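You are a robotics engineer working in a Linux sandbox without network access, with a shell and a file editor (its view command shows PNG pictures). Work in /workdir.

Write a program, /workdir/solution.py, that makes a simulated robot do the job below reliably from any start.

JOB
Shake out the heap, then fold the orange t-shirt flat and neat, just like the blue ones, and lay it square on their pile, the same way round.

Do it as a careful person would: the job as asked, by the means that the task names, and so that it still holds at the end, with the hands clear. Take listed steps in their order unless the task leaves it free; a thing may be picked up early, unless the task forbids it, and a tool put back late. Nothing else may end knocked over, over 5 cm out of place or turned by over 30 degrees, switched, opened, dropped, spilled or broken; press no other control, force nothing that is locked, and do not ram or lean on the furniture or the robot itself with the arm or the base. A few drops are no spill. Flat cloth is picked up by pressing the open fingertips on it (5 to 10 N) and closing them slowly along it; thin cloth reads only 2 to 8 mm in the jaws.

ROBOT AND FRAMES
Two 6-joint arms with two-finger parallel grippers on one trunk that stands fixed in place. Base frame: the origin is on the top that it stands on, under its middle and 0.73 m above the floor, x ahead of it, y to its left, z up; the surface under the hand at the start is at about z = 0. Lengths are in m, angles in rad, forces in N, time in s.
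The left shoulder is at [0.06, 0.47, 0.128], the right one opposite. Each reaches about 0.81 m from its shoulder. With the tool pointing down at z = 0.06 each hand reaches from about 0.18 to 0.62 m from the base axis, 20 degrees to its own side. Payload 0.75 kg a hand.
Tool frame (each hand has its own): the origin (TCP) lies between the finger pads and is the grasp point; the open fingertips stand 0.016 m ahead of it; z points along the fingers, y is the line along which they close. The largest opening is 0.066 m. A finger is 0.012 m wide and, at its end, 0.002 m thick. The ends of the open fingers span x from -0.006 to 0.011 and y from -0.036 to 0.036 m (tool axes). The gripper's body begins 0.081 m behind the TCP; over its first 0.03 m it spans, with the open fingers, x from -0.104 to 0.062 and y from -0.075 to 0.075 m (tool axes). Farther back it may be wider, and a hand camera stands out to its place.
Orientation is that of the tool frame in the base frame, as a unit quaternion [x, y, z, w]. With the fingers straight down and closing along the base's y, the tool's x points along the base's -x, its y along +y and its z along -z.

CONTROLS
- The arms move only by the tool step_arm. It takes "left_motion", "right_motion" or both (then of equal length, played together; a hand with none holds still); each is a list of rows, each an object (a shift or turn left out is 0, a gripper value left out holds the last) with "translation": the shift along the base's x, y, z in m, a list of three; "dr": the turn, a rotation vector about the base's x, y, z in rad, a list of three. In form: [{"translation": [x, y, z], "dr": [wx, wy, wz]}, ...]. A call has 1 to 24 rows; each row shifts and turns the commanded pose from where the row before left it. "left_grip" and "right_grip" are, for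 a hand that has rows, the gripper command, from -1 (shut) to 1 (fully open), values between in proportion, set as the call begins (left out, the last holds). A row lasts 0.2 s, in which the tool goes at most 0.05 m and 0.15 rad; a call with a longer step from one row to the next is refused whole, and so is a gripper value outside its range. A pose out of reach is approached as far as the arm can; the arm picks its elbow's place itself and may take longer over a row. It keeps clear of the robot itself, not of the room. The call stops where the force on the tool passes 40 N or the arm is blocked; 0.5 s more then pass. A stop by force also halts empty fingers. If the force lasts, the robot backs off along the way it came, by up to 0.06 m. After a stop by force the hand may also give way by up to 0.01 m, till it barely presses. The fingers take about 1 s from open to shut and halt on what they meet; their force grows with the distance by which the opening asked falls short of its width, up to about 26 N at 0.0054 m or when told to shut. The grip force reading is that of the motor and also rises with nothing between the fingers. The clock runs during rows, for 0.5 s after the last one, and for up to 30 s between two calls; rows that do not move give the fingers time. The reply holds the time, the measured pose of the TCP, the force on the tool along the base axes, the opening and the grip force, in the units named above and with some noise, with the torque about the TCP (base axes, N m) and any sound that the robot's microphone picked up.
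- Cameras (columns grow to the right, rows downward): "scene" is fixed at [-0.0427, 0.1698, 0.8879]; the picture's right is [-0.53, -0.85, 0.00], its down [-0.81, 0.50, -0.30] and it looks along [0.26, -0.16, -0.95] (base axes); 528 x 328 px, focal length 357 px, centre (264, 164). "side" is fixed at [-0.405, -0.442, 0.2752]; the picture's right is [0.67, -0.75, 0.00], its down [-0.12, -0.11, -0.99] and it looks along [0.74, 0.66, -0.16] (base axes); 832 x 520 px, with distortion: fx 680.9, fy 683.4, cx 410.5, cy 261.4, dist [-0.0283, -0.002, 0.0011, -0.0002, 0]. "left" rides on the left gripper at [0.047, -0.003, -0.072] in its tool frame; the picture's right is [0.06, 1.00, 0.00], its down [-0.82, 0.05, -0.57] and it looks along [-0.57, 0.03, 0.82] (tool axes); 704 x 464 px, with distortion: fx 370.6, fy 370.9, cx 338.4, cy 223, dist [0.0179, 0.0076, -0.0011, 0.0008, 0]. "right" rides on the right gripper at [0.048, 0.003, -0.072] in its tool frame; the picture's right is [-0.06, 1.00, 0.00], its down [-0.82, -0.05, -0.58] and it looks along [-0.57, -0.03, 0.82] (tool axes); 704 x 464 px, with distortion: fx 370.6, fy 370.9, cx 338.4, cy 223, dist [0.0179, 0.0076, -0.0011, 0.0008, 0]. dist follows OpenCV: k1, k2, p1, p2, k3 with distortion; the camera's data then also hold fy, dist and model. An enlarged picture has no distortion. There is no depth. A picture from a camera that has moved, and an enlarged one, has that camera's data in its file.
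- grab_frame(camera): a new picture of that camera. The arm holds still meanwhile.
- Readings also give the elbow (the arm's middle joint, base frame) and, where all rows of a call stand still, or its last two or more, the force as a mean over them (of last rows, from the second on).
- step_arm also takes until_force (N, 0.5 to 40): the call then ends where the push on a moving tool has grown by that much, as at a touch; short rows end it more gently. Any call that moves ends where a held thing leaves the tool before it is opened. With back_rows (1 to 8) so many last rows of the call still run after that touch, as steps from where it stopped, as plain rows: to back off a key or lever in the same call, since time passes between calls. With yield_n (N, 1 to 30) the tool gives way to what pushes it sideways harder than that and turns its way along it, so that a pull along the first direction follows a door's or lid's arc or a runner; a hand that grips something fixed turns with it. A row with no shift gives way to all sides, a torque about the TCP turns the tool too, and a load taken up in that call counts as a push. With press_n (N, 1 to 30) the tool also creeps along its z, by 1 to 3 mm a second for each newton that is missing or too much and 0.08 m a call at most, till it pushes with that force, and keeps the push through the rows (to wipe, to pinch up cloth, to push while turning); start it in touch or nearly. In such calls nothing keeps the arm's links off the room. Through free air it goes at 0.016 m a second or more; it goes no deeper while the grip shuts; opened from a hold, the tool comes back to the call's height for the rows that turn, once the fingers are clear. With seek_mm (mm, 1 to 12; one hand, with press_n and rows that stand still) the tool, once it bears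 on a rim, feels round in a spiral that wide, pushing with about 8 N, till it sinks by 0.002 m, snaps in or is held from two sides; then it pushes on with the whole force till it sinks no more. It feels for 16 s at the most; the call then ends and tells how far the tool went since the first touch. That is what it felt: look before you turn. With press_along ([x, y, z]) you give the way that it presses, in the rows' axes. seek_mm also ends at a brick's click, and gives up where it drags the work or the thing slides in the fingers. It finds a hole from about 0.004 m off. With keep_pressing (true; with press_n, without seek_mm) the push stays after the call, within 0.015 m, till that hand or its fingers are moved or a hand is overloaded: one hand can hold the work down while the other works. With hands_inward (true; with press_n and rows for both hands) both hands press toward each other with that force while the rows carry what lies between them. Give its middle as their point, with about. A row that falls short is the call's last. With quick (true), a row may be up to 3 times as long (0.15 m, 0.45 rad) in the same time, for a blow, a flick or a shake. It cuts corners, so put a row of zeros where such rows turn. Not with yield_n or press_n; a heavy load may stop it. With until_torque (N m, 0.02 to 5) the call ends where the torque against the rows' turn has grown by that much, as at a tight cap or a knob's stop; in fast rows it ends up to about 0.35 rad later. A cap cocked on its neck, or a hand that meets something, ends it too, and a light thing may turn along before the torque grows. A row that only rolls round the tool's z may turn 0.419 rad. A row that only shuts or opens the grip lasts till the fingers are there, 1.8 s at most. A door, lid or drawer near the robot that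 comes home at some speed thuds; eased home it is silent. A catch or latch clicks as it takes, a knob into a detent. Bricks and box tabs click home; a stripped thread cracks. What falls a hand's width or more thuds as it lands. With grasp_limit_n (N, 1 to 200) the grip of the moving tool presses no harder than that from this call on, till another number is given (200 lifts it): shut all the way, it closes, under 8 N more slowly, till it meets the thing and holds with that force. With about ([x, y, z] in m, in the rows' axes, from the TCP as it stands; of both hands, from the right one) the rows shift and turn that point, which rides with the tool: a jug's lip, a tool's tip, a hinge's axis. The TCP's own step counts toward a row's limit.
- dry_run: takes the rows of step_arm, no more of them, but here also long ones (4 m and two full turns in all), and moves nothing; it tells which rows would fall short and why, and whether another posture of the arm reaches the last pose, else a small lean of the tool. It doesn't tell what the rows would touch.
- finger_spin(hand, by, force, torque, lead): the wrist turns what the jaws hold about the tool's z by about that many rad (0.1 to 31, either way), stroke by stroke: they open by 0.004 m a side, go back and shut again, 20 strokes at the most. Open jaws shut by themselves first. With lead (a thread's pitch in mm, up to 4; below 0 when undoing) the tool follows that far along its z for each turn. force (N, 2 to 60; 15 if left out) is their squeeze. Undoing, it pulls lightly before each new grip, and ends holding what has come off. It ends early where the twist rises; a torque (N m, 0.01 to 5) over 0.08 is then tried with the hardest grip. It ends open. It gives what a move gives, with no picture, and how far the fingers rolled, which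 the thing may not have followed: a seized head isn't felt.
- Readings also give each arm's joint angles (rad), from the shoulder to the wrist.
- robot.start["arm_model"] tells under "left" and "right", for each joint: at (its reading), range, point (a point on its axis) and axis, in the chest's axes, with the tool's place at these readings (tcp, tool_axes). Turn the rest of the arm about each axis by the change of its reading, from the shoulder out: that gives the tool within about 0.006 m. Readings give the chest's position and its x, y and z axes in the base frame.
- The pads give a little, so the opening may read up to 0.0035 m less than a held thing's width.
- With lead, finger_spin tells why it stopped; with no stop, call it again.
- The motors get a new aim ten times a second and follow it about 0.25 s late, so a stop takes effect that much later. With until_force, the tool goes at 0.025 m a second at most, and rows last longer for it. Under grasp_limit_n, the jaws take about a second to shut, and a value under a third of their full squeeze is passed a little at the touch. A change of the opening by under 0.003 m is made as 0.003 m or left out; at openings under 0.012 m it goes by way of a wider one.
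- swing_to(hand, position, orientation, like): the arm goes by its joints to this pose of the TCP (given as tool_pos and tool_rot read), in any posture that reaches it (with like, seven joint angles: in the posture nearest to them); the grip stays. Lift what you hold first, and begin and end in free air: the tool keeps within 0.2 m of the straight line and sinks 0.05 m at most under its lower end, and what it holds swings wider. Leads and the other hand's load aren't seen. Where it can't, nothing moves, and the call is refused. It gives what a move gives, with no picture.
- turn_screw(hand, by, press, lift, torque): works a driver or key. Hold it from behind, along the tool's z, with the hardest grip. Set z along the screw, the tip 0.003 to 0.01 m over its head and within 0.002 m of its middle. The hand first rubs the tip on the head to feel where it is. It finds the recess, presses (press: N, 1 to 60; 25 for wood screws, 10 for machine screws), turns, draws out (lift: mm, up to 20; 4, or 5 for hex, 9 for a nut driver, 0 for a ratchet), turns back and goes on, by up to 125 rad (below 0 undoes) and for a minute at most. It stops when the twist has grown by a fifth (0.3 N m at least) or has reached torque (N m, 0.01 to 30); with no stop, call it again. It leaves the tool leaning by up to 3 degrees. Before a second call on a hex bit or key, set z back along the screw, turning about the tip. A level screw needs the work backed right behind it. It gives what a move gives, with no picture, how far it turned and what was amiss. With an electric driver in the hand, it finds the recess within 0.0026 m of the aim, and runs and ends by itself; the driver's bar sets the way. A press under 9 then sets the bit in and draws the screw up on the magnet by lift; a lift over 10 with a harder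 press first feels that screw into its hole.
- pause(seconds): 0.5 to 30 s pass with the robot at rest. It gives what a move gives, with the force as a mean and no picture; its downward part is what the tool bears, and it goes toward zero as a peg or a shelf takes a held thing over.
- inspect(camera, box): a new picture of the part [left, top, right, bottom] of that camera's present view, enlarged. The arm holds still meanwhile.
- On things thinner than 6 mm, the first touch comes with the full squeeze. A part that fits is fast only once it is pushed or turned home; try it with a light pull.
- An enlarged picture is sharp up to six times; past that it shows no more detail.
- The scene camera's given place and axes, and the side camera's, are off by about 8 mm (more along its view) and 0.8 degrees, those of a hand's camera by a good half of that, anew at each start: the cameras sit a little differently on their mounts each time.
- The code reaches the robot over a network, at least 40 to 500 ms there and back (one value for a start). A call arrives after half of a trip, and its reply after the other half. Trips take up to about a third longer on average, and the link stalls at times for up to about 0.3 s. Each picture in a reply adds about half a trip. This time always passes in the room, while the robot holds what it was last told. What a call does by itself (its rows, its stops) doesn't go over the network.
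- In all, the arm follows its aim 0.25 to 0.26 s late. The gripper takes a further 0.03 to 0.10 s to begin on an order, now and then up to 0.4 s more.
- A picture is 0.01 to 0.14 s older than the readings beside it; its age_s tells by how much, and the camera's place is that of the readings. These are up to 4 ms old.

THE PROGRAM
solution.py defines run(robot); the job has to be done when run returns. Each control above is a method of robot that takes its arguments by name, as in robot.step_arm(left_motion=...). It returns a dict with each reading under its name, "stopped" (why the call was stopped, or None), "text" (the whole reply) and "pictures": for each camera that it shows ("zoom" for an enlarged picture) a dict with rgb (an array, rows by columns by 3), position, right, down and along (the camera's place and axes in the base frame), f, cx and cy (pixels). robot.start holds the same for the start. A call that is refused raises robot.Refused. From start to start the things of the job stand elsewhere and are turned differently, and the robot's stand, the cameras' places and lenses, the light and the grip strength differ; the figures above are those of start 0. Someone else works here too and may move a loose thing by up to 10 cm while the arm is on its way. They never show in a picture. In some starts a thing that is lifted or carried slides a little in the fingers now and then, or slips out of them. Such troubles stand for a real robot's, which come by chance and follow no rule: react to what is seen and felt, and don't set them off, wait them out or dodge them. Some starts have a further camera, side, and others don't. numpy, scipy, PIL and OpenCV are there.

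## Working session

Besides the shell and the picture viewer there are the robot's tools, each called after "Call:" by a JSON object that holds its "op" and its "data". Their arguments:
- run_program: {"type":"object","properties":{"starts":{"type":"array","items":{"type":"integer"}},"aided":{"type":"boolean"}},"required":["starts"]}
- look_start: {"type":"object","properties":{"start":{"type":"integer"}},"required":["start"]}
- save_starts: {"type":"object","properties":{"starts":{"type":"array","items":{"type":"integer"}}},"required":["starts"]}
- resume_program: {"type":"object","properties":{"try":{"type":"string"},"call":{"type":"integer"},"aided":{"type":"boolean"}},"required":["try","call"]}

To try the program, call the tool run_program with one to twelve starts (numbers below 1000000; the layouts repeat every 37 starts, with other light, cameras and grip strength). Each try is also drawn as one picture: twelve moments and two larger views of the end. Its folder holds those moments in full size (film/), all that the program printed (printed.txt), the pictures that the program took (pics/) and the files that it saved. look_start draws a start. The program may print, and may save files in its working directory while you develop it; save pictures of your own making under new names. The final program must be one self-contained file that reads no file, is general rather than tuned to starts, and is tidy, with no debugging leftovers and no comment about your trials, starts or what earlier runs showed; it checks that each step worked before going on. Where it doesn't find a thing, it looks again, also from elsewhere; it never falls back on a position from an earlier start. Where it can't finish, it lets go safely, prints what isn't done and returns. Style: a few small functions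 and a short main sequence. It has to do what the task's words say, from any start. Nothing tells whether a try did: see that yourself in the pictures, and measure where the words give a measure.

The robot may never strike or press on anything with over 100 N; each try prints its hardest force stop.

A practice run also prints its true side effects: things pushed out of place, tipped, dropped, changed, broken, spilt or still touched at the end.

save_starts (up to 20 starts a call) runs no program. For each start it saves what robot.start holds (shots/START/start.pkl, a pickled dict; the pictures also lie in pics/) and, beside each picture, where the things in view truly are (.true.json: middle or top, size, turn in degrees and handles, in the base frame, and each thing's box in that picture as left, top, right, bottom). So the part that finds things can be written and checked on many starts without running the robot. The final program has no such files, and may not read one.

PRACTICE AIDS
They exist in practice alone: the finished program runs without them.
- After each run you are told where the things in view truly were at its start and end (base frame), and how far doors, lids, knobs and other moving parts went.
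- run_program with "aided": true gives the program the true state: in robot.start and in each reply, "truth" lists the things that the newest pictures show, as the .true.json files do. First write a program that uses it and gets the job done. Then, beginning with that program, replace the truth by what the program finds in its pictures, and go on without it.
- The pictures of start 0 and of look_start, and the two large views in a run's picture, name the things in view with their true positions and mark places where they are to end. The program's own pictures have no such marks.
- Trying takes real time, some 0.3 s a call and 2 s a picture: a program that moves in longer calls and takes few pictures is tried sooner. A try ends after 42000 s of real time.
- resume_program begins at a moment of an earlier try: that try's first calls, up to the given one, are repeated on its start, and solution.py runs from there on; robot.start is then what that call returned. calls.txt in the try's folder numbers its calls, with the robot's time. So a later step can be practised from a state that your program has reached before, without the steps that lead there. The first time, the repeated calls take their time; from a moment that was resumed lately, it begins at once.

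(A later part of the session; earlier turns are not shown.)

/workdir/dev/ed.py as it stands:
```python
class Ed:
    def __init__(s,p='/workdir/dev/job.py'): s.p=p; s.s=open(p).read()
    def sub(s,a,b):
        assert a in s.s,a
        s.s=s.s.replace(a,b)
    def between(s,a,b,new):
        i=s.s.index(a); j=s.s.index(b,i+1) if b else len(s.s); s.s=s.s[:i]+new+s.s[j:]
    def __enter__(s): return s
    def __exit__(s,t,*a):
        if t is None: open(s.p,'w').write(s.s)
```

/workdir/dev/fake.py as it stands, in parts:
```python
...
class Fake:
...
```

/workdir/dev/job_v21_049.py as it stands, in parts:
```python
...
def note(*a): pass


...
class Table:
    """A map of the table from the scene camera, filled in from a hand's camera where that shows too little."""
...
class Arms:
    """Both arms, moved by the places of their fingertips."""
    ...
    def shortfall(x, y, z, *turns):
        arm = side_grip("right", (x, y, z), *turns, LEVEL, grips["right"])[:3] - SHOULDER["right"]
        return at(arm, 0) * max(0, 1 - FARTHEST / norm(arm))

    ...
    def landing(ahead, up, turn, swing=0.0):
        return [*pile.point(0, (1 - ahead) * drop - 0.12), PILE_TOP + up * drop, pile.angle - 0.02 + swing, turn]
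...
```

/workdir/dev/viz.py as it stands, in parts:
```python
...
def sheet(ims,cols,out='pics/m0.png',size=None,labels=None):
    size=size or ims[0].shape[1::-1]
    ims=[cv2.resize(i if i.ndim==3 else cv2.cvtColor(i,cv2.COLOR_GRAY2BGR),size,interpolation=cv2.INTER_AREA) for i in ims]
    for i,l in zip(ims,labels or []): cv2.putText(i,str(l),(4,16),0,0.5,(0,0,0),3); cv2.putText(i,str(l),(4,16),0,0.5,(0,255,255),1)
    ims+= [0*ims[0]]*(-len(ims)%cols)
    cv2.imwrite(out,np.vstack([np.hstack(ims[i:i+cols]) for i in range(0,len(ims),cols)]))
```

```bash
cd /workdir && cat > /tmp/e2.py <<'E'
from ed import Ed
with Ed() as e:
    e.sub('def landing(ahead, up, turn, swing=0.0):','def landing(ahead, up, turn):')
    e.sub('pile.angle - 0.02 + swing, turn]','pile.angle - 0.02, turn]')
    e.sub('''    short = norm(shortfall(*end))  # the left hand makes up for it alone, which swings the shirt back
    swing = 2.5 * short * (short > 0.015)
    note("short", round(short, 3))
''','''    falls_short = norm(shortfall(*end)) > 0.015  # then the left hand goes the last bit alone
    note("short", round(norm(shortfall(*end)), 3))
''')
    e.sub('landing(0.6, 0.7, 2.4, swing / 2), landing(0.2, 0.45, 2.9, swing), landing(0, 0.33 if swing else 0.22, np.pi, swing)','landing(0.6, 0.7, 2.4), landing(0.2, 0.45, 2.9), landing(0, 0.33 if falls_short else 0.22, np.pi)')
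    e.sub('    if swing:','    if falls_short:')
    e.sub('["left"] if swing else','["left"] if falls_short else')
E
PYTHONPATH=dev python3 /tmp/e2.py; cat > /tmp/o.py <<'E'
import sys; sys.path.insert(0,'/workdir/dev')
from fake import *
import job_v21_049 as old
ims=[];L=[]
for n in (9,31,0,1,4,12,17,19,24,25,30,2,8,22):
    out=[]
    for m in (old,job):
        m.note=lambda *a: a[0]=='site' and out.append(a[1:])
        t=m.Table(m.Arms(Fake(n)))
        if m is old: r0=t.room
    print(n,*out)
    f=Fake(n); o=f.v[:,:,::-1].copy()
    for r,c in((r0,(255,0,255)),(t.room,(0,255,0))): m=r>0.022; o[m&~ndimage.binary_erosion(m,iterations=2)]=c
    ims.append(o[110:500]);L.append(str(n))
viz.sheet(ims,5,'/workdir/pics/m0.png',size=(385,273),labels=L)
E
timeout 550 python3 /tmp/o.py
```

```text
9 (array([ 0.175, -0.06 , -0.196]), np.float64(0.6)) (array([ 0.204, -0.008,  0.227]), np.float64(8.5)) (array([ 0.175, -0.06 , -0.196]), np.float64(0.6)) (array([ 0.204, -0.005,  0.218]), np.float64(8.4))
31 (array([ 0.179, -0.059, -0.196]), np.float64(0.5)) (array([ 0.201, -0.006,  0.123]), np.float64(5.0)) (array([ 0.179, -0.059, -0.196]), np.float64(0.5)) (array([ 0.202, -0.008,  0.128]), np.float64(4.9))
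0 (array([ 0.218, -0.035, -0.018]), np.float64(0.0)) (array([ 0.204, -0.001,  0.214]), np.float64(1.4)) (array([ 0.218, -0.035, -0.018]), np.float64(0.0)) (array([ 0.204, -0.001,  0.214]), np.float64(1.4))
1 (array([ 0.213, -0.037, -0.035]), np.float64(0.0)) (array([ 0.205, -0.005,  0.196]), np.float64(1.0)) (array([ 0.213, -0.037, -0.035]), np.float64(0.0)) (array([ 0.205, -0.005,  0.196]), np.float64(1.0))
4 (array([ 0.203, -0.035, -0.032]), np.float64(0.0)) (array([ 0.205, -0.   ,  0.209]), np.float64(1.3)) (array([ 0.202, -0.035, -0.033]), np.float64(0.0)) (array([ 0.205, -0.   ,  0.209]), np.float64(1.3))
12 (array([ 0.202, -0.037, -0.053]), np.float64(0.0)) (array([0.205, 0.004, 0.245]), np.float64(2.2)) (array([ 0.202, -0.037, -0.053]), np.float64(0.0)) (array([0.205, 0.002, 0.247]), np.float64(2.2))
17 (array([ 0.214, -0.035, -0.011]), np.float64(0.0)) (array([ 0.205, -0.004,  0.195]), np.float64(1.0)) (array([ 0.214, -0.035, -0.011]), np.float64(0.0)) (array([ 0.205, -0.004,  0.195]), np.float64(1.0))
19 (array([ 0.201, -0.05 , -0.159]), np.float64(0.1)) (array([0.199, 0.002, 0.125]), np.float64(7.3)) (array([ 0.201, -0.05 , -0.159]), np.float64(0.1)) (array([0.199, 0.002, 0.125]), np.float64(7.3))
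24 (array([ 0.227,  0.003, -0.317]), np.float64(0.3)) (array([ 0.207, -0.005,  0.227]), np.float64(1.2)) (array([ 0.227,  0.003, -0.317]), np.float64(0.3)) (array([ 0.206, -0.004,  0.224]), np.float64(1.2))
25 (array([ 0.214, -0.032,  0.091]), np.float64(0.0)) (array([ 0.207, -0.005,  0.173]), np.float64(1.4)) (array([ 0.214, -0.032,  0.091]), np.float64(0.0)) (array([ 0.207, -0.005,  0.175]), np.float64(1.4))
30 (array([ 0.203, -0.015,  0.18 ]), np.float64(0.2)) (array([ 0.205, -0.005,  0.207]), np.float64(1.0)) (array([ 0.203, -0.015,  0.18 ]), np.float64(0.2)) (array([ 0.206, -0.006,  0.213]), np.float64(1.0))
2 (array([ 0.207,  0.026, -0.   ]), np.float64(0.0)) (array([0.205, 0.007, 0.279]), np.float64(3.8)) (array([ 0.207,  0.026, -0.   ]), np.float64(0.0)) (array([0.205, 0.007, 0.279]), np.float64(3.8))
8 (array([ 0.216, -0.018, -0.   ]), np.float64(0.0)) (array([ 0.206, -0.003,  0.196]), np.float64(0.9)) (array([ 0.216, -0.018, -0.   ]), np.float64(0.0)) (array([ 0.206, -0.003,  0.196]), np.float64(0.9))
22 (array([ 0.212,  0.023, -0.   ]), np.float64(0.0)) (array([ 0.206, -0.004,  0.191]), np.float64(0.8)) (array([ 0.212,  0.023, -0.   ]), np.float64(0.0)) (array([ 0.206, -0.004,  0.191]), np.float64(0.8))
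```

View /workdir/pics/m0.png

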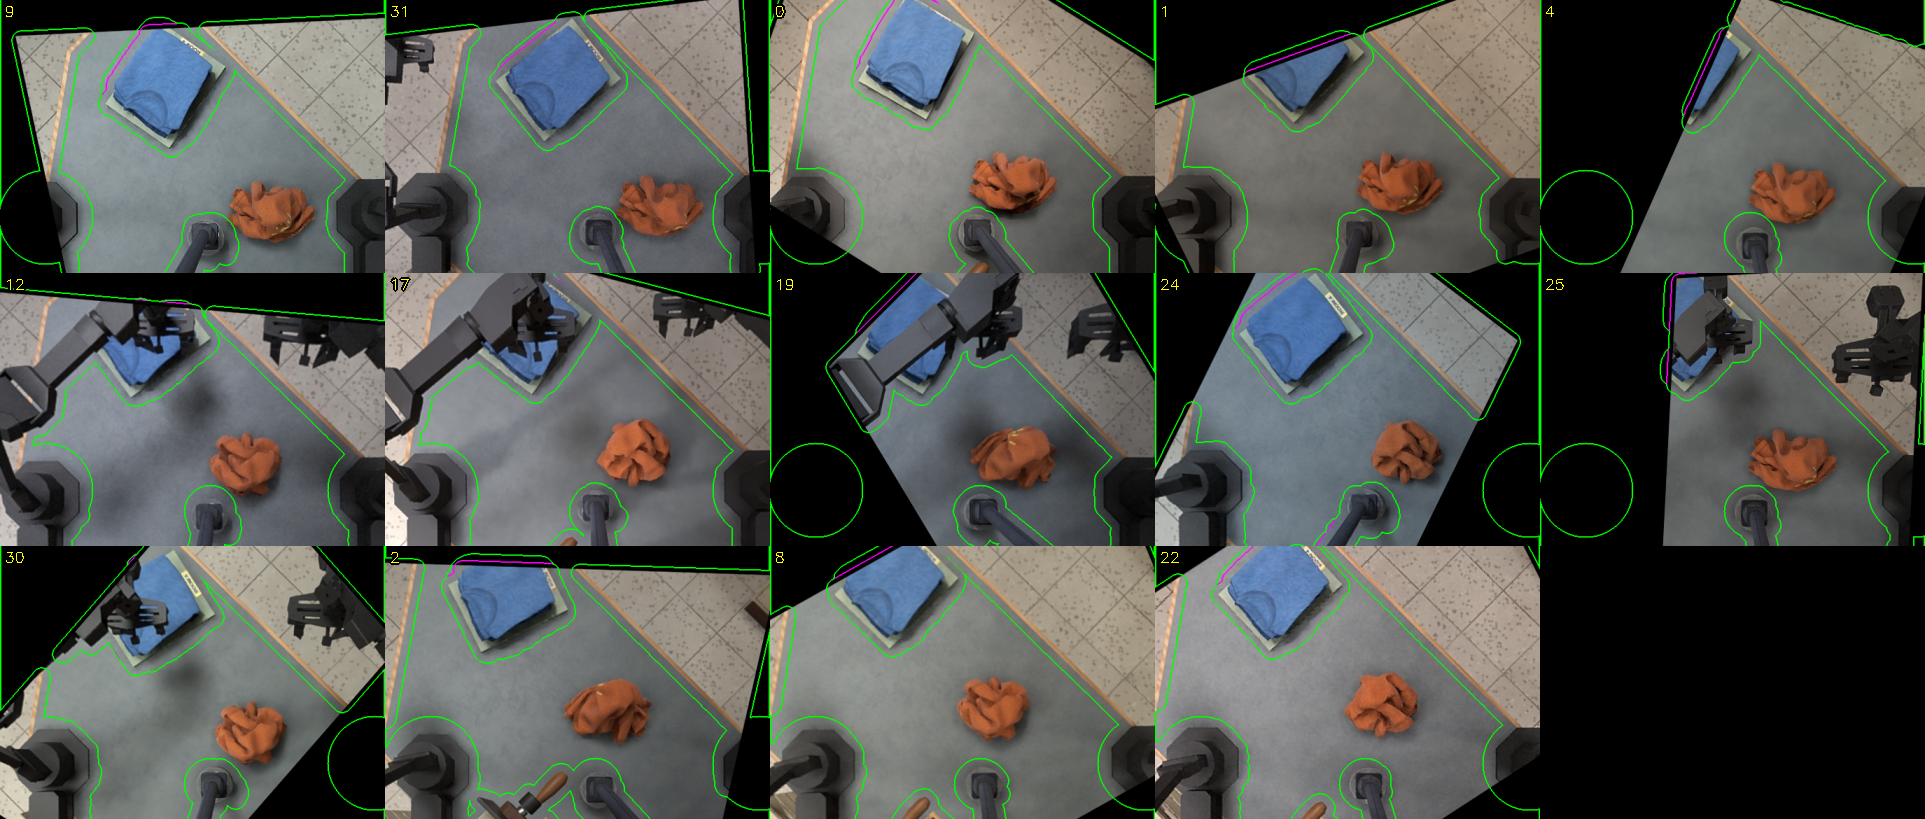

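```bash
cd /workdir && timeout 300 python3 -u dev/fake.py 2r 22r; cp dev/job.py dev/job_v22_050.py; dev/build 9500; python3 -c "import ast;ast.parse(open('solution.py').read())"
```

```text
Done: the orange shirt lies folded on the pile.
2r t 269.4 cpu 8 [] 9 [(214.7, 'l', 'ROLL', np.float64(2.99)), (223.1, 'l', 'ROLL', np.float64(3.0))]
Done: the orange shirt lies folded on the pile.
22r t 271.8 cpu 8 [] 0 []
```

Call:
{"op": "run_program", "data": {"starts": [327,306,298,316,315,320,300,321,302,310,314,329], "aided": true}}

```text
start 327: the program ran to its end; ended at 494 s after 225 calls; force stops 0; side effects: none; picture: runs/050_start327/film.png
truly, at the start (base frame, m): orange t-shirt middle [0.067, -0.179, 0.036], its own corners (two of the hem, then the upper outer ends) [[0.115, -0.238, 0.002], [0.047, -0.191, 0.002], [0.13, -0.093, 0.001], [0.05, -0.276, 0.001]], the middle of its top edge [0.043, -0.071, 0.001], 17% lying open; folded blue t-shirt middle [0.422, 0.11, 0.043], turned 41.0 degrees; folded blue t-shirt middle [0.424, 0.125, 0.022], turned 38.0 degrees; guest laundry board middle [0.427, 0.111, 0.007], turned 40.0 degrees
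truly, at the end (base frame, m): orange t-shirt middle [0.198, -0.012, 0.008], its own corners (two of the hem, then the upper outer ends) [[0.314, 0.23, 0.006], [0.03, 0.173, 0.008], [0.237, -0.123, 0.009], [0.449, -0.105, 0.003]], the middle of its top edge [0.188, -0.225, 0.003], 74% lying open; folded blue t-shirt middle [0.423, 0.111, 0.043], turned 41.0 degrees; folded blue t-shirt middle [0.424, 0.125, 0.022], turned 38.0 degrees; guest laundry board middle [0.427, 0.111, 0.007], turned 40.0 degrees
truly, parts that move: airer winch crank turns from 0 (shut) to 1440 (open) degrees: 0 at the start, 0 to 0 on the way, 0 at the end

start 306: the program ran to its end; ended at 485 s after 286 calls; force stops 0; side effects: none; picture: runs/050_start306/film.png
truly, at the start (base frame, m): orange t-shirt middle [0.23, -0.033, 0.036], its own corners (two of the hem, then the upper outer ends) [[0.182, 0.025, 0.002], [0.25, -0.021, 0.002], [0.167, -0.12, 0.001], [0.247, 0.064, 0.001]], the middle of its top edge [0.254, -0.141, 0.001], 18% lying open; folded blue t-shirt middle [0.573, 0.246, 0.043], turned 22.0 degrees; folded blue t-shirt middle [0.573, 0.255, 0.022], turned 19.0 degrees; guest laundry board middle [0.578, 0.245, 0.007], turned 21.0 degrees
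truly, at the end (base frame, m): orange t-shirt middle [0.201, -0.028, 0.008], its own corners (two of the hem, then the upper outer ends) [[0.121, 0.256, 0.004], [0.323, 0.068, 0.002], [0.155, -0.244, 0.003], [0.388, 0.006, 0.004]], the middle of its top edge [0.206, -0.213, 0.012], 55% lying open; folded blue t-shirt middle [0.572, 0.246, 0.043], turned 22.0 degrees; folded blue t-shirt middle [0.573, 0.255, 0.022], turned 19.0 degrees; guest laundry board middle [0.578, 0.245, 0.007], turned 21.0 degrees
truly, parts that move: airer winch crank turns from 0 (shut) to 1440 (open) degrees: 0 at the start, 0 to 0 on the way, 0 at the end
Setback: trying the redo

start 298: the program ran to its end; ended at 489 s after 281 calls; force stops 0; side effects: none; picture: runs/050_start298/film.png
truly, at the start (base frame, m): orange t-shirt middle [0.23, -0.033, 0.036], its own corners (two of the hem, then the upper outer ends) [[0.182, 0.025, 0.002], [0.25, -0.021, 0.002], [0.167, -0.12, 0.001], [0.247, 0.064, 0.001]], the middle of its top edge [0.254, -0.141, 0.001], 18% lying open; folded blue t-shirt middle [0.554, 0.258, 0.043], turned 28.0 degrees; folded blue t-shirt middle [0.557, 0.271, 0.022], turned 25.0 degrees; guest laundry board middle [0.56, 0.258, 0.007], turned 27.0 degrees
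truly, at the end (base frame, m): orange t-shirt middle [0.191, -0.051, 0.008], its own corners (two of the hem, then the upper outer ends) [[0.111, 0.238, 0.009], [0.326, 0.098, 0.003], [0.244, -0.285, 0.004], [0.362, -0.019, 0.006]], the middle of its top edge [0.184, -0.238, 0.011], 52% lying open; folded blue t-shirt middle [0.555, 0.258, 0.043], turned 28.0 degrees; folded blue t-shirt middle [0.557, 0.271, 0.022], turned 25.0 degrees; guest laundry board middle [0.56, 0.258, 0.007], turned 27.0 degrees
truly, parts that move: airer winch crank turns from 0 (shut) to 1440 (open) degrees: 0 at the start, 0 to 0 on the way, 0 at the end
Setback: trying the redo

start 316: the program ran to its end; ended at 655 s after 417 calls; force stops 0; side effects: gl tee is still touched; picture: runs/050_start316/film.png
truly, at the start (base frame, m): orange t-shirt middle [0.23, -0.033, 0.036], its own corners (two of the hem, then the upper outer ends) [[0.182, 0.025, 0.002], [0.25, -0.021, 0.002], [0.167, -0.12, 0.001], [0.247, 0.064, 0.001]], the middle of its top edge [0.254, -0.141, 0.001], 18% lying open; folded blue t-shirt middle [0.57, 0.239, 0.043], turned 35.0 degrees; folded blue t-shirt middle [0.575, 0.255, 0.022], turned 32.0 degrees; guest laundry board middle [0.576, 0.239, 0.007], turned 33.0 degrees
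truly, at the end (base frame, m): orange t-shirt middle [0.566, 0.207, 0.077], its own corners (two of the hem, then the upper outer ends) [[0.483, 0.254, 0.059], [0.537, 0.329, 0.065], [0.552, 0.176, 0.061], [0.508, 0.188, 0.087]], the middle of its top edge [0.493, 0.287, 0.075], 21% lying open; folded blue t-shirt middle [0.57, 0.239, 0.043], turned 34.0 degrees; folded blue t-shirt middle [0.575, 0.255, 0.022], turned 32.0 degrees; guest laundry board middle [0.576, 0.239, 0.007], turned 33.0 degrees
truly, parts that move: airer winch crank turns from 0 (shut) to 1440 (open) degrees: 0 at the start, 0 to 0 on the way, 0 at the end
Setback: trying the redo

start 315: the program ran to its end; ended at 654 s after 353 calls; force stops 1, the hardest at 40 N; side effects: none; picture: runs/050_start315/film.png
truly, at the start (base frame, m): orange t-shirt middle [0.159, -0.104, 0.036], its own corners (two of the hem, then the upper outer ends) [[0.111, -0.045, 0.002], [0.18, -0.092, 0.002], [0.096, -0.19, 0.001], [0.176, -0.007, 0.001]], the middle of its top edge [0.183, -0.212, 0.001], 18% lying open; folded blue t-shirt middle [0.506, 0.177, 0.043], turned 60.0 degrees; folded blue t-shirt middle [0.495, 0.185, 0.022], turned 57.0 degrees; guest laundry board middle [0.511, 0.18, 0.007], turned 58.0 degrees
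truly, at the end (base frame, m): orange t-shirt middle [0.514, 0.205, 0.068], its own corners (two of the hem, then the upper outer ends) [[0.406, 0.245, 0.061], [0.487, 0.301, 0.062], [0.512, 0.183, 0.058], [0.452, 0.201, 0.083]], the middle of its top edge [0.446, 0.304, 0.057], 26% lying open; folded blue t-shirt middle [0.509, 0.181, 0.043], turned 59.0 degrees; folded blue t-shirt middle [0.495, 0.186, 0.022], turned 57.0 degrees; guest laundry board middle [0.511, 0.18, 0.007], turned 58.0 degrees
truly, parts that move: airer winch crank turns from 0 (shut) to 1440 (open) degrees: 0 at the start, 0 to 0 on the way, 0 at the end

start 320: the program ran to its end; ended at 577 s after 354 calls; force stops 0; side effects: none; picture: runs/050_start320/film.png
truly, at the start (base frame, m): orange t-shirt middle [0.153, -0.115, 0.036], its own corners (two of the hem, then the upper outer ends) [[0.236, -0.133, 0.004], [0.155, -0.203, 0.001], [0.098, -0.129, 0.009], [0.139, -0.091, 0.001]], the middle of its top edge [0.106, -0.086, 0.015], 15% lying open; folded blue t-shirt middle [0.488, 0.189, 0.043], turned 40.0 degrees; folded blue t-shirt middle [0.491, 0.204, 0.022], turned 37.0 degrees; guest laundry board middle [0.493, 0.19, 0.007], turned 38.0 degrees
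truly, at the end (base frame, m): orange t-shirt middle [0.492, 0.188, 0.07], its own corners (two of the hem, then the upper outer ends) [[0.382, 0.246, 0.055], [0.482, 0.302, 0.065], [0.487, 0.172, 0.058], [0.459, 0.199, 0.064]], the middle of its top edge [0.446, 0.29, 0.063], 26% lying open; folded blue t-shirt middle [0.488, 0.189, 0.043], turned 40.0 degrees; folded blue t-shirt middle [0.491, 0.204, 0.022], turned 37.0 degrees; guest laundry board middle [0.494, 0.19, 0.007], turned 38.0 degrees
truly, parts that move: airer winch crank turns from 0 (shut) to 1440 (open) degrees: 0 at the start, 0 to 0 on the way, 0 at the end
Setback: trying the redo
Done: the orange shirt lies folded on the pile.

start 300: the program ran to its end; ended at 619 s after 386 calls; force stops 0; side effects: none; picture: runs/050_start300/film.png
truly, at the start (base frame, m): orange t-shirt middle [0.138, -0.108, 0.036], its own corners (two of the hem, then the upper outer ends) [[0.186, -0.167, 0.002], [0.117, -0.121, 0.002], [0.201, -0.022, 0.001], [0.121, -0.205, 0.001]], the middle of its top edge [0.114, -0.001, 0.001], 17% lying open; folded blue t-shirt middle [0.507, 0.178, 0.043], turned 52.0 degrees; folded blue t-shirt middle [0.498, 0.188, 0.022], turned 50.0 degrees; guest laundry board middle [0.513, 0.18, 0.007], turned 51.0 degrees
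truly, at the end (base frame, m): orange t-shirt middle [0.524, 0.193, 0.071], its own corners (two of the hem, then the upper outer ends) [[0.437, 0.234, 0.061], [0.49, 0.302, 0.058], [0.536, 0.187, 0.058], [0.458, 0.171, 0.078]], the middle of its top edge [0.452, 0.282, 0.056], 27% lying open; folded blue t-shirt middle [0.517, 0.188, 0.043], turned 50.0 degrees; folded blue t-shirt middle [0.499, 0.189, 0.022], turned 50.0 degrees; guest laundry board middle [0.513, 0.18, 0.007], turned 51.0 degrees
truly, parts that move: airer winch crank turns from 0 (shut) to 1440 (open) degrees: 0 at the start, 0 to 0 on the way, 0 at the end
Setback: the cloth slipped from the fingers
Setback: trying the redo
Done: the orange shirt lies folded on the pile.

start 321: the program ran to its end; ended at 650 s after 397 calls; force stops 0; side effects: none; picture: runs/050_start321/film.png
truly, at the start (base frame, m): orange t-shirt middle [0.138, -0.108, 0.036], its own corners (two of the hem, then the upper outer ends) [[0.186, -0.167, 0.002], [0.117, -0.121, 0.002], [0.201, -0.022, 0.001], [0.121, -0.205, 0.001]], the middle of its top edge [0.114, -0.001, 0.001], 17% lying open; folded blue t-shirt middle [0.504, 0.178, 0.043], turned 48.0 degrees; folded blue t-shirt middle [0.5, 0.19, 0.022], turned 46.0 degrees; guest laundry board middle [0.51, 0.18, 0.007], turned 47.0 degrees
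truly, at the end (base frame, m): orange t-shirt middle [0.501, 0.178, 0.072], its own corners (two of the hem, then the upper outer ends) [[0.414, 0.213, 0.055], [0.468, 0.286, 0.057], [0.503, 0.174, 0.058], [0.441, 0.166, 0.083]], the middle of its top edge [0.423, 0.269, 0.052], 26% lying open; folded blue t-shirt middle [0.504, 0.178, 0.043], turned 48.0 degrees; folded blue t-shirt middle [0.5, 0.19, 0.022], turned 46.0 degrees; guest laundry board middle [0.51, 0.18, 0.007], turned 47.0 degrees
truly, parts that move: airer winch crank turns from 0 (shut) to 1440 (open) degrees: 0 at the start, 0 to 0 on the way, 0 at the end
Setback: trying the redo
Done: the orange shirt lies folded on the pile.

start 302: the program ran to its end; ended at 493 s after 260 calls; force stops 0; side effects: none; picture: runs/050_start302/film.png
truly, at the start (base frame, m): orange t-shirt middle [0.215, -0.026, 0.036], its own corners (two of the hem, then the upper outer ends) [[0.132, -0.009, 0.004], [0.213, 0.061, 0.001], [0.27, -0.013, 0.009], [0.229, -0.051, 0.001]], the middle of its top edge [0.261, -0.056, 0.015], 15% lying open; folded blue t-shirt middle [0.557, 0.228, 0.043], turned 43.0 degrees; folded blue t-shirt middle [0.558, 0.242, 0.022], turned 40.0 degrees; guest laundry board middle [0.563, 0.229, 0.007], turned 42.0 degrees
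truly, at the end (base frame, m): orange t-shirt middle [0.18, -0.001, 0.008], its own corners (two of the hem, then the upper outer ends) [[0.116, 0.229, 0.004], [0.356, 0.059, 0.002], [0.188, -0.261, 0.002], [0.32, 0.128, 0.011]], the middle of its top edge [0.245, -0.138, 0.007], 50% lying open; folded blue t-shirt middle [0.557, 0.228, 0.043], turned 43.0 degrees; folded blue t-shirt middle [0.558, 0.242, 0.022], turned 40.0 degrees; guest laundry board middle [0.563, 0.229, 0.007], turned 42.0 degrees
truly, parts that move: airer winch crank turns from 0 (shut) to 1440 (open) degrees: 0 at the start, 0 to 0 on the way, 0 at the end
Setback: the shirt is not folded to the size of the others
Setback: stopped in row 4 (right hand): the held thing left the tool; the commanded pose is now the measured one

start 310: the program ran to its end; ended at 672 s after 394 calls; force stops 0; side effects: none; picture: runs/050_start310/film.png
truly, at the start (base frame, m): orange t-shirt middle [0.23, -0.033, 0.036], its own corners (two of the hem, then the upper outer ends) [[0.182, 0.025, 0.002], [0.25, -0.021, 0.002], [0.167, -0.12, 0.001], [0.247, 0.064, 0.001]], the middle of its top edge [0.254, -0.141, 0.001], 18% lying open; folded blue t-shirt middle [0.558, 0.243, 0.043], turned 43.0 degrees; folded blue t-shirt middle [0.558, 0.257, 0.022], turned 40.0 degrees; guest laundry board middle [0.563, 0.244, 0.007], turned 42.0 degrees
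truly, at the end (base frame, m): orange t-shirt middle [0.562, 0.253, 0.069], its own corners (two of the hem, then the upper outer ends) [[0.481, 0.293, 0.06], [0.537, 0.372, 0.055], [0.555, 0.248, 0.059], [0.491, 0.248, 0.086]], the middle of its top edge [0.49, 0.34, 0.057], 26% lying open; folded blue t-shirt middle [0.556, 0.243, 0.043], turned 44.0 degrees; folded blue t-shirt middle [0.558, 0.257, 0.022], turned 40.0 degrees; guest laundry board middle [0.563, 0.244, 0.007], turned 42.0 degrees
truly, parts that move: airer winch crank turns from 0 (shut) to 1440 (open) degrees: 0 at the start, 0 to 0 on the way, 0 at the end
Setback: the shirt on the pile is not neat

start 314: the program ran to its end; ended at 561 s after 300 calls; force stops 0; side effects: none; picture: runs/050_start314/film.png
truly, at the start (base frame, m): orange t-shirt middle [0.23, -0.033, 0.036], its own corners (two of the hem, then the upper outer ends) [[0.182, 0.025, 0.002], [0.25, -0.021, 0.002], [0.167, -0.12, 0.001], [0.247, 0.064, 0.001]], the middle of its top edge [0.254, -0.141, 0.001], 18% lying open; folded blue t-shirt middle [0.552, 0.254, 0.043], turned 47.0 degrees; folded blue t-shirt middle [0.55, 0.265, 0.022], turned 44.0 degrees; guest laundry board middle [0.558, 0.256, 0.007], turned 46.0 degrees
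truly, at the end (base frame, m): orange t-shirt middle [0.555, 0.256, 0.068], its own corners (two of the hem, then the upper outer ends) [[0.485, 0.305, 0.057], [0.509, 0.367, 0.06], [0.538, 0.249, 0.058], [0.463, 0.241, 0.08]], the middle of its top edge [0.482, 0.329, 0.058], 26% lying open; folded blue t-shirt middle [0.552, 0.254, 0.043], turned 47.0 degrees; folded blue t-shirt middle [0.55, 0.265, 0.022], turned 44.0 degrees; guest laundry board middle [0.558, 0.256, 0.007], turned 46.0 degrees
truly, parts that move: airer winch crank turns from 0 (shut) to 1440 (open) degrees: 0 at the start, 0 to 0 on the way, 0 at the end
Done: the orange shirt lies folded on the pile.

start 329: the program ran to its end; ended at 593 s after 296 calls; force stops 0; side effects: none; picture: runs/050_start329/film.png
truly, at the start (base frame, m): orange t-shirt middle [0.215, -0.026, 0.036], its own corners (two of the hem, then the upper outer ends) [[0.132, -0.009, 0.004], [0.213, 0.061, 0.001], [0.27, -0.013, 0.009], [0.229, -0.051, 0.001]], the middle of its top edge [0.261, -0.056, 0.015], 15% lying open; folded blue t-shirt middle [0.555, 0.254, 0.043], turned 52.0 degrees; folded blue t-shirt middle [0.546, 0.265, 0.022], turned 50.0 degrees; guest laundry board middle [0.56, 0.256, 0.007], turned 51.0 degrees
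truly, at the end (base frame, m): orange t-shirt middle [0.217, 0.016, 0.006], its own corners (two of the hem, then the upper outer ends) [[0.315, 0.013, 0.007], [0.137, 0.191, 0.012], [0.412, 0.173, 0.012], [0.114, -0.255, 0.008]], the middle of its top edge [0.347, -0.102, 0.002], 63% lying open; folded blue t-shirt middle [0.555, 0.254, 0.043], turned 52.0 degrees; folded blue t-shirt middle [0.546, 0.265, 0.022], turned 50.0 degrees; guest laundry board middle [0.561, 0.256, 0.007], turned 51.0 degrees
truly, parts that move: airer winch crank turns from 0 (shut) to 1440 (open) degrees: 0 at the start, 0 to 0 on the way, 0 at the end
Setback: trying the redo
```

```bash
cd /workdir && dev/keep 050; dev/dg 050 | grep -v "TimeoutError" | cut -c1-330
```

```text
3.3G	keep
== runs/050_start298
SHAKE SHAKE SHAKE S0.355 (0.91/1.82p) S0.367 (0.21/0.42) [far 3.073, 0.096, 0.53] 
  #120 w3613 strip [ 0.203 -0.119] 0.1 [0.221 0.496] fill 0.88 
  #143 w3966 pile [0.554 0.261] 24.4 seen [0.554 0.263] 0.48 
  #151 w4136 packet [ 0.232 -0.033] 1.69 [0.225 0.253] fill 0.89 
  #169 w4421 span 0.191 0.168 -0.01 
  #171 w4429 short 0.042 
  #205 w5501 result [0.005 0.008] -0.14 [0.223 0.22 ] edge 0.020 blue 0.0000 collar 0.004 
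  #207 w5503 neat out 0.015 fill 1.01 wr 0.020 col 0.027 mid 0.003 
  #215 w5661 result [0.003 0.002] -0.11 [0.22 0.217] edge 0.014 blue 0.0000 collar 0.000 
  #217 w5662 neat out 0.013 fill 1.01 wr 0.022 col 0.034 mid 0.002 
  #217 w5662 ACCEPTED 
  #217 w5662 SETBACK trying the redo SHAKE S0.358 (1.35/3.29p) SHAKE 
== runs/050_start300
SHAKE 
  #52 w1270 SETBACK the cloth slipped from the fingers SHAKE S0.386 (0.22/0.44) [far 3.14, 0.093, 0.46] 
  #105 w2594 strip [ 0.22 -0.117] 0.08 [0.204 0.482] fill 0.9 
  #126 w3002 pile [0.518 0.197] 47.8 seen [0.523 0.215] 0.841 
  #140 w3333 packet [ 0.219 -0.095] 1.798 [0.208 0.257] fill 0.9 
  #158 w3694 span 0.172 0.17 -0.03 
  #160 w3701 short 0.0 
  #185 w4277 result [0.013 0.003] -0.05 [0.215 0.226] edge 0.019 blue 0.0000 collar 0.010 
  #187 w4279 neat out 0.012 fill 1.00 wr 0.017 col 0.027 mid 0.005 
  #195 w4447 result [0. 0.002] -0.03 [0.222 0.222] edge 0.009 blue 0.0000 collar 0.000 
  #197 w4449 neat out 0.013 fill 1.00 wr 0.014 col 0.028 mid 0.007 
  #197 w4449 ACCEPTED 
  #197 w4449 SETBACK trying the redo SHAKE S0.348 (0.71/1.42) S0.381 (0.33/0.67p) S0.388 (0.36/0.73) S0.388 (0.34/0.68) [far 3.138, 0.093, 0.64] 
  #302 w7388 strip [ 0.226 -0.114] 0.0 [0.21 0.482] fill 0.89 
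  #324 w7811 pile [0.517 0.196] 47.2 seen [0.523 0.214] 0.811 
  #338 w8064 packet [ 0.212 -0.111] 1.791 [0.21 0.251] fill 0.89 
  #355 w8272 span 0.176 0.165 -0.02 
  #357 w8278 short 0.0 
  #382 w8847 result [0.007 0.002] -0.03 [0.216 0.214] edge 0.013 blue 0.0000 collar 0.004 
  #384 w8849 neat out 0.010 fill 1.00 wr 0.026 col 0.028 mid 0.004 
  #384 w8849 ACCEPTED 
== runs/050_start302
SHAKE SHAKE S0.398 (0.18/0.36) [far 3.14, 0.095, 0.34] 
  #87 w2428 strip [ 0.195 -0.103] 0.14 [0.224 0.488] fill 0.9 
  #110 w2827 pile [0.567 0.221] 40.0 seen [0.58 0.221] 0.65 
  #129 w3247 packet [ 0.239 -0.042] 1.663 [0.244 0.255] fill 0.87 
  #129 w3247 SETBACK the shirt is not folded to the size of the others SHAKE SHAKE S0.398 (0.15/0.31) [far 3.152, 0.097, 0.3] 
  #195 w4794 SETBACK stopped in row 4 (right hand): the held thing left the tool; the commanded pose is now the measured one SHAKE S0.347 (1.19/2.38p) SHAKE 
== runs/050_start306
SHAKE SHAKE S0.393 (0.15/0.31) [far 3.169, 0.094, 0.33] 
  #90 w2217 strip [ 0.2 -0.115] -0.16 [0.207 0.506] fill 0.92 
  #113 w2688 pile [0.57 0.253] 20.3 seen [0.562 0.236] 0.42 
  #121 w2864 packet [ 0.245 -0.04 ] 1.65 [0.216 0.258] fill 0.88 
  #138 w3532 span 0.152 0.172 0.0 
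  #140 w3539 short 0.068 
  #174 w4545 result [ 0.011 -0.002] 0.13 [0.201 0.217] edge 0.021 blue 0.0000 collar 0.008 
  #176 w4547 neat out 0.012 fill 1.01 wr 0.034 col 0.049 mid 0.005 
  #184 w4680 result [0.001 0.006] 0.09 [0.201 0.218] edge 0.015 blue 0.0000 collar 0.000 
  #186 w4681 neat out 0.014 fill 1.00 wr 0.022 col 0.043 mid 0.008 
  #186 w4681 ACCEPTED 
  #186 w4681 SETBACK trying the redo SHAKE SHAKE S0.372 (inf/infp) SHAKE 
== runs/050_start310
SHAKE S0.361 (0.68/1.35p) S0.387 (0.29/0.59) [far 3.151, 0.095, 0.74] 
  #98 w2453 strip [ 0.204 -0.137] 0.04 [0.204 0.497] fill 0.87 
  #121 w2853 pile [0.558 0.241] 41.6 seen [0.569 0.236] 0.72 
  #129 w3037 packet [ 0.244 -0.043] 1.65 [0.205 0.248] fill 0.89 
  #146 w3516 span 0.169 0.166 -0.0 
  #148 w3526 short 0.008 
  #173 w4205 result [-0.007 -0.01 ] 0.02 [0.212 0.239] edge 0.017 blue 0.0000 collar 0.000 
  #175 w4207 neat out 0.013 fill 1.01 wr 0.031 col 0.050 mid 0.016 
  #183 w4315 result [-0.004 -0.004] 0.04 [0.214 0.238] edge 0.011 blue 0.0000 collar 0.000 
  #185 w4317 neat out 0.013 fill 1.01 wr 0.045 col 0.057 mid 0.016 
  #185 w4317 SETBACK the shirt on the pile is not neat SHAKE S0.36 (0.3/0.6) S0.389 (0.26/0.52p) S0.393 (0.12/0.24) [far 3.115, 0.089, 0.48] 
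  #290 w7184 strip [ 0.211 -0.141] 0.04 [0.204 0.496] fill 0.86 
  #313 w7701 pile [0.559 0.241] 42.0 seen [0.569 0.237] 0.74 
  #324 w7888 packet [ 0.244 -0.036] 1.65 [0.205 0.256] fill 0.88 
  #347 w8312 span 0.159 0.165 0.09 
  #349 w8324 short 0.021 
  #382 w9223 result [0.018 0.004] 0.03 [0.213 0.234] edge 0.022 blue 0.0000 collar 0.004 
  #384 w9225 neat out 0.012 fill 1.01 wr 0.017 col 0.026 mid 0.017 
  #392 w9307 result [0.01 0.005] 0.05 [0.21 0.231] edge 0.013 blue 0.0000 collar -0.006 
  #394 w9308 neat out 0.010 fill 1.01 wr 0.032 col 0.038 mid 0.024 
  #394 w9308 REJECTED the shirt on the pile is not neat 
== runs/050_start314
SHAKE SHAKE SHAKE SHAKE S0.342 (0.65/1.31p) S0.37 (0.69/1.37) S0.37 (0.23/0.45) [far 3.18, 0.088, 0.5] 
  #190 w4685 strip [ 0.207 -0.127] 0.01 [0.208 0.487] fill 0.87 
  #215 w5218 pile [0.559 0.257] 44.6 seen [0.563 0.268] 0.811 
  #232 w5671 packet [ 0.241 -0.036] 1.73 [0.206 0.254] fill 0.88 
  #250 w6149 span 0.172 0.168 -0.01 
  #252 w6171 short 0.017 
  #286 w7597 result [0.027 0.014] -0.14 [0.205 0.222] edge 0.035 blue 0.0024 collar -0.002 
  #288 w7599 neat out 0.013 fill 0.99 wr 0.017 col 0.031 mid 0.007 
  #296 w7775 result [0.003 0. ] 0.0 [0.205 0.224] edge 0.005 blue 0.0000 collar -0.014 
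  #298 w7777 neat out 0.012 fill 1.00 wr 0.024 col 0.033 mid 0.009 
  #298 w7777 ACCEPTED 
== runs/050_start315
SHAKE SHAKE SHAKE S0.395 (0.39/0.79) S0.395 (0.87/1.74) S0.387 (0.72/1.45p) S0.378 (0.59/1.19) S0.378 (0.55/1.1) S0.386 (0.46/0.92p) S0.392 (0.17/0.33) [far 3.138, 0.096, 1.5] SHAKE S0.37 (1.2/2.4) SHAKE S0.394 (0.21/0.41) [far 3.158, 0.096, 0.93] 
  #259 w7752 strip [ 0.208 -0.131] 0.16 [0.208 0.476] fill 0.9 
  #284 w8132 pile [0.507 0.191] 56.9 seen [0.501 0.202] 1.001 
  #298 w8391 packet [ 0.212 -0.126] 1.786 [0.217 0.259] fill 0.83 
  #323 w8989 span 0.165 0.166 0.04 
  #325 w9004 short 0.0 
  #351 w9466 result [0.023 0.009] -0.13 [0.201 0.216] edge 0.033 blue 0.0000 collar 0.012 
  #353 w9468 neat out 0.009 fill 1.01 wr 0.039 col 0.065 mid 0.011 
  #353 w9468 REJECTED the shirt on the pile is not neat 
== runs/050_start316
SHAKE SHAKE S0.366 (0.18/0.53p) S0.407 (0.14/0.27) [far 3.158, 0.092, 0.35] 
  #106 w2514 strip [ 0.202 -0.155] -0.14 [0.212 0.508] fill 0.89 
  #130 w2867 pile [0.564 0.237] 32.8 seen [0.572 0.229] 0.57 
  #138 w3089 packet [ 0.233 -0.075] 1.71 [0.221 0.26 ] fill 0.87 
  #161 w3829 span 0.149 0.158 -0.04 
  #163 w3837 short 0.025 
  #196 w4650 result [ 0.006 -0.006] 0.23 [0.197 0.225] edge 0.023 blue 0.0000 collar -0.002 
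  #198 w4652 neat out 0.012 fill 1.00 wr 0.027 col 0.047 mid 0.012 
  #206 w4778 result [-0.002 0.004] 0.06 [0.201 0.22 ] edge 0.011 blue 0.0000 collar -0.006 
  #208 w4780 neat out 0.011 fill 1.00 wr 0.023 col 0.047 mid 0.010 
  #208 w4780 ACCEPTED 
  #208 w4780 SETBACK trying the redo SHAKE S0.39 (0.67/1.33p) S0.377 (0.44/0.89) S0.377 (0.43/0.86) S0.387 (0.31/0.62p) S0.392 (0.24/0.5) [far 3.14, 0.093, 0.67] 
  #332 w7956 strip [ 0.199 -0.154] -0.04 [0.203 0.49 ] fill 0.86 
  #358 w8339 pile [0.566 0.24 ] 32.7 seen [0.571 0.229] 0.55 
  #366 w8553 packet [ 0.229 -0.079] 1.76 [0.209 0.251] fill 0.86 
  #391 w8981 span 0.137 0.16 -0.02 
  #393 w8987 short 0.038 
== runs/050_start320
SHAKE S0.377 (0.12/0.25p) S0.386 (0.17/0.34) [far 3.105, 0.091, 0.48] 
  #80 w2310 strip [ 0.211 -0.129] 0.05 [0.209 0.481] fill 0.9 
  #103 w2691 pile [0.482 0.191] 39.0 seen [0.487 0.19 ] 0.69 
  #111 w2857 packet [ 0.197 -0.116] 1.804 [0.212 0.251] fill 0.9 
  #129 w3271 span 0.171 0.163 -0.03 
  #131 w3278 short 0.0 
  #157 w3977 result [-0.006 0.011] -0.05 [0.221 0.222] edge 0.016 blue 0.0000 collar 0.010 
  #159 w3979 neat out 0.009 fill 1.00 wr 0.012 col 0.024 mid 0.005 
  #167 w4099 result [-0.001 0.004] -0.08 [0.218 0.219] edge 0.013 blue 0.0000 collar 0.020 
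  #169 w4100 neat out 0.011 fill 1.00 wr 0.027 col 0.035 mid 0.001 
  #169 w4100 ACCEPTED 
  #169 w4100 SETBACK trying the redo SHAKE S0.35 (0.78/1.56p) S0.341 (0.34/0.68) S0.379 (0.43/0.87p) S0.383 (0.32/0.65) [far 3.12, 0.088, 0.64] 
  #275 w7299 strip [ 0.207 -0.123] 0.08 [0.205 0.479] fill 0.93 
  #298 w7833 pile [0.481 0.193] 38.1 seen [0.49 0.192] 0.69 
  #306 w8009 packet [ 0.198 -0.116] 1.794 [0.208 0.245] fill 0.9 
  #324 w8227 span 0.161 0.158 -0.02 
  #326 w8230 short 0.0 
  #350 w8801 result [-0.003 0.001] -0.06 [0.206 0.216] edge 0.010 blue 0.0000 collar 0.016 
  #352 w8803 neat out 0.011 fill 1.00 wr 0.027 col 0.050 mid 0.002 
  #352 w8803 ACCEPTED 
== runs/050_start321
SHAKE S0.381 (0.47/0.94) S0.394 (0.54/1.08p) S0.407 (0.11/0.22) [far 3.152, 0.095, 0.23] 
  #94 w2504 strip [ 0.211 -0.121] 0.05 [0.209 0.496] fill 0.91 
  #118 w2831 pile [0.495 0.192] 45.3 seen [0.495 0.209] 0.791 
  #132 w3192 packet [ 0.205 -0.12 ] 1.794 [0.217 0.263] fill 0.9 
  #150 w3584 span 0.166 0.166 -0.05 
  #152 w3596 short 0.0 
  #178 w4306 result [0.008 0.014] 0.06 [0.21 0.216] edge 0.022 blue 0.0000 collar 0.012 
  #180 w4307 neat out 0.010 fill 1.01 wr 0.017 col 0.027 mid 0.001 
  #188 w4409 result [-0.001 0. ] 0.08 [0.208 0.217] edge 0.010 blue 0.0000 collar 0.008 
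  #190 w4410 neat out 0.007 fill 1.01 wr 0.022 col 0.039 mid 0.003 
  #190 w4410 ACCEPTED 
  #190 w4410 SETBACK trying the redo SHAKE S0.354 (1.11/2.22) S0.335 (0.97/1.95p) S0.355 (0.63/1.26) S0.392 (0.4/0.8p) S0.401 (0.5/1.0) S0.401 (0.21/0.42) [far 3.157, 0.09, 0.32] 
  #317 w8143 strip [ 0.212 -0.124] 0.09 [0.206 0.492] fill 0.9 
  #341 w8366 pile [0.496 0.189] 46.6 seen [0.496 0.208] 0.821 
  #349 w8527 packet [ 0.207 -0.124] 1.834 [0.207 0.262] fill 0.89 
  #367 w8857 span 0.155 0.167 -0.05 
  #369 w8866 short 0.0 
  #393 w9345 result [0. 0.005] -0.02 [0.2 0.219] edge 0.010 blue 0.0000 collar 0.000 
  #395 w9346 neat out 0.007 fill 1.01 wr 0.020 col 0.033 mid 0.007 
  #395 w9346 ACCEPTED 
== runs/050_start327
SHAKE SHAKE SHAKE SHAKE SHAKE SHAKE SHAKE S0.332 (inf/inf) SHAKE S0.373 (0.85/1.71) S0.373 (1.09/2.18) S0.384 (0.81/1.63p) 
== runs/050_start329
SHAKE SHAKE SHAKE S0.355 (0.35/0.7p) S0.387 (0.28/0.56) [far 3.147, 0.095, 0.44] 
  #160 w4000 strip [ 0.204 -0.108] 0.01 [0.219 0.505] fill 0.89 
  #183 w4337 pile [0.546 0.258] 50.8 seen [0.556 0.256] 0.851 
  #200 w4551 packet [ 0.231 -0.04 ] 1.683 [0.219 0.255] fill 0.89 
  #217 w4954 span 0.19 0.176 -0.04 
  #219 w4979 short 0.0 
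  #244 w6085 result [-0.006 0.015] -0.08 [0.221 0.222] edge 0.022 blue 0.0000 collar 0.008 
  #246 w6087 neat out 0.013 fill 1.00 wr 0.012 col 0.030 mid 0.002 
  #254 w6239 result [-0.002 0.007] -0.13 [0.219 0.222] edge 0.017 blue 0.0000 collar 0.006 
  #256 w6241 neat out 0.010 fill 1.00 wr 0.028 col 0.044 mid 0.007 
  #264 w6405 result [-0.001 0.006] -0.11 [0.217 0.221] edge 0.015 blue 0.0000 collar 0.010 
  #266 w6407 neat out 0.011 fill 1.00 wr 0.026 col 0.043 mid 0.007 
  #266 w6407 ACCEPTED 
  #266 w6407 SETBACK trying the redo SHAKE 
```

```bash
cd /workdir && timeout 300 python3 dev/res.py '050*' 7 280
```

```text
(no output)
```

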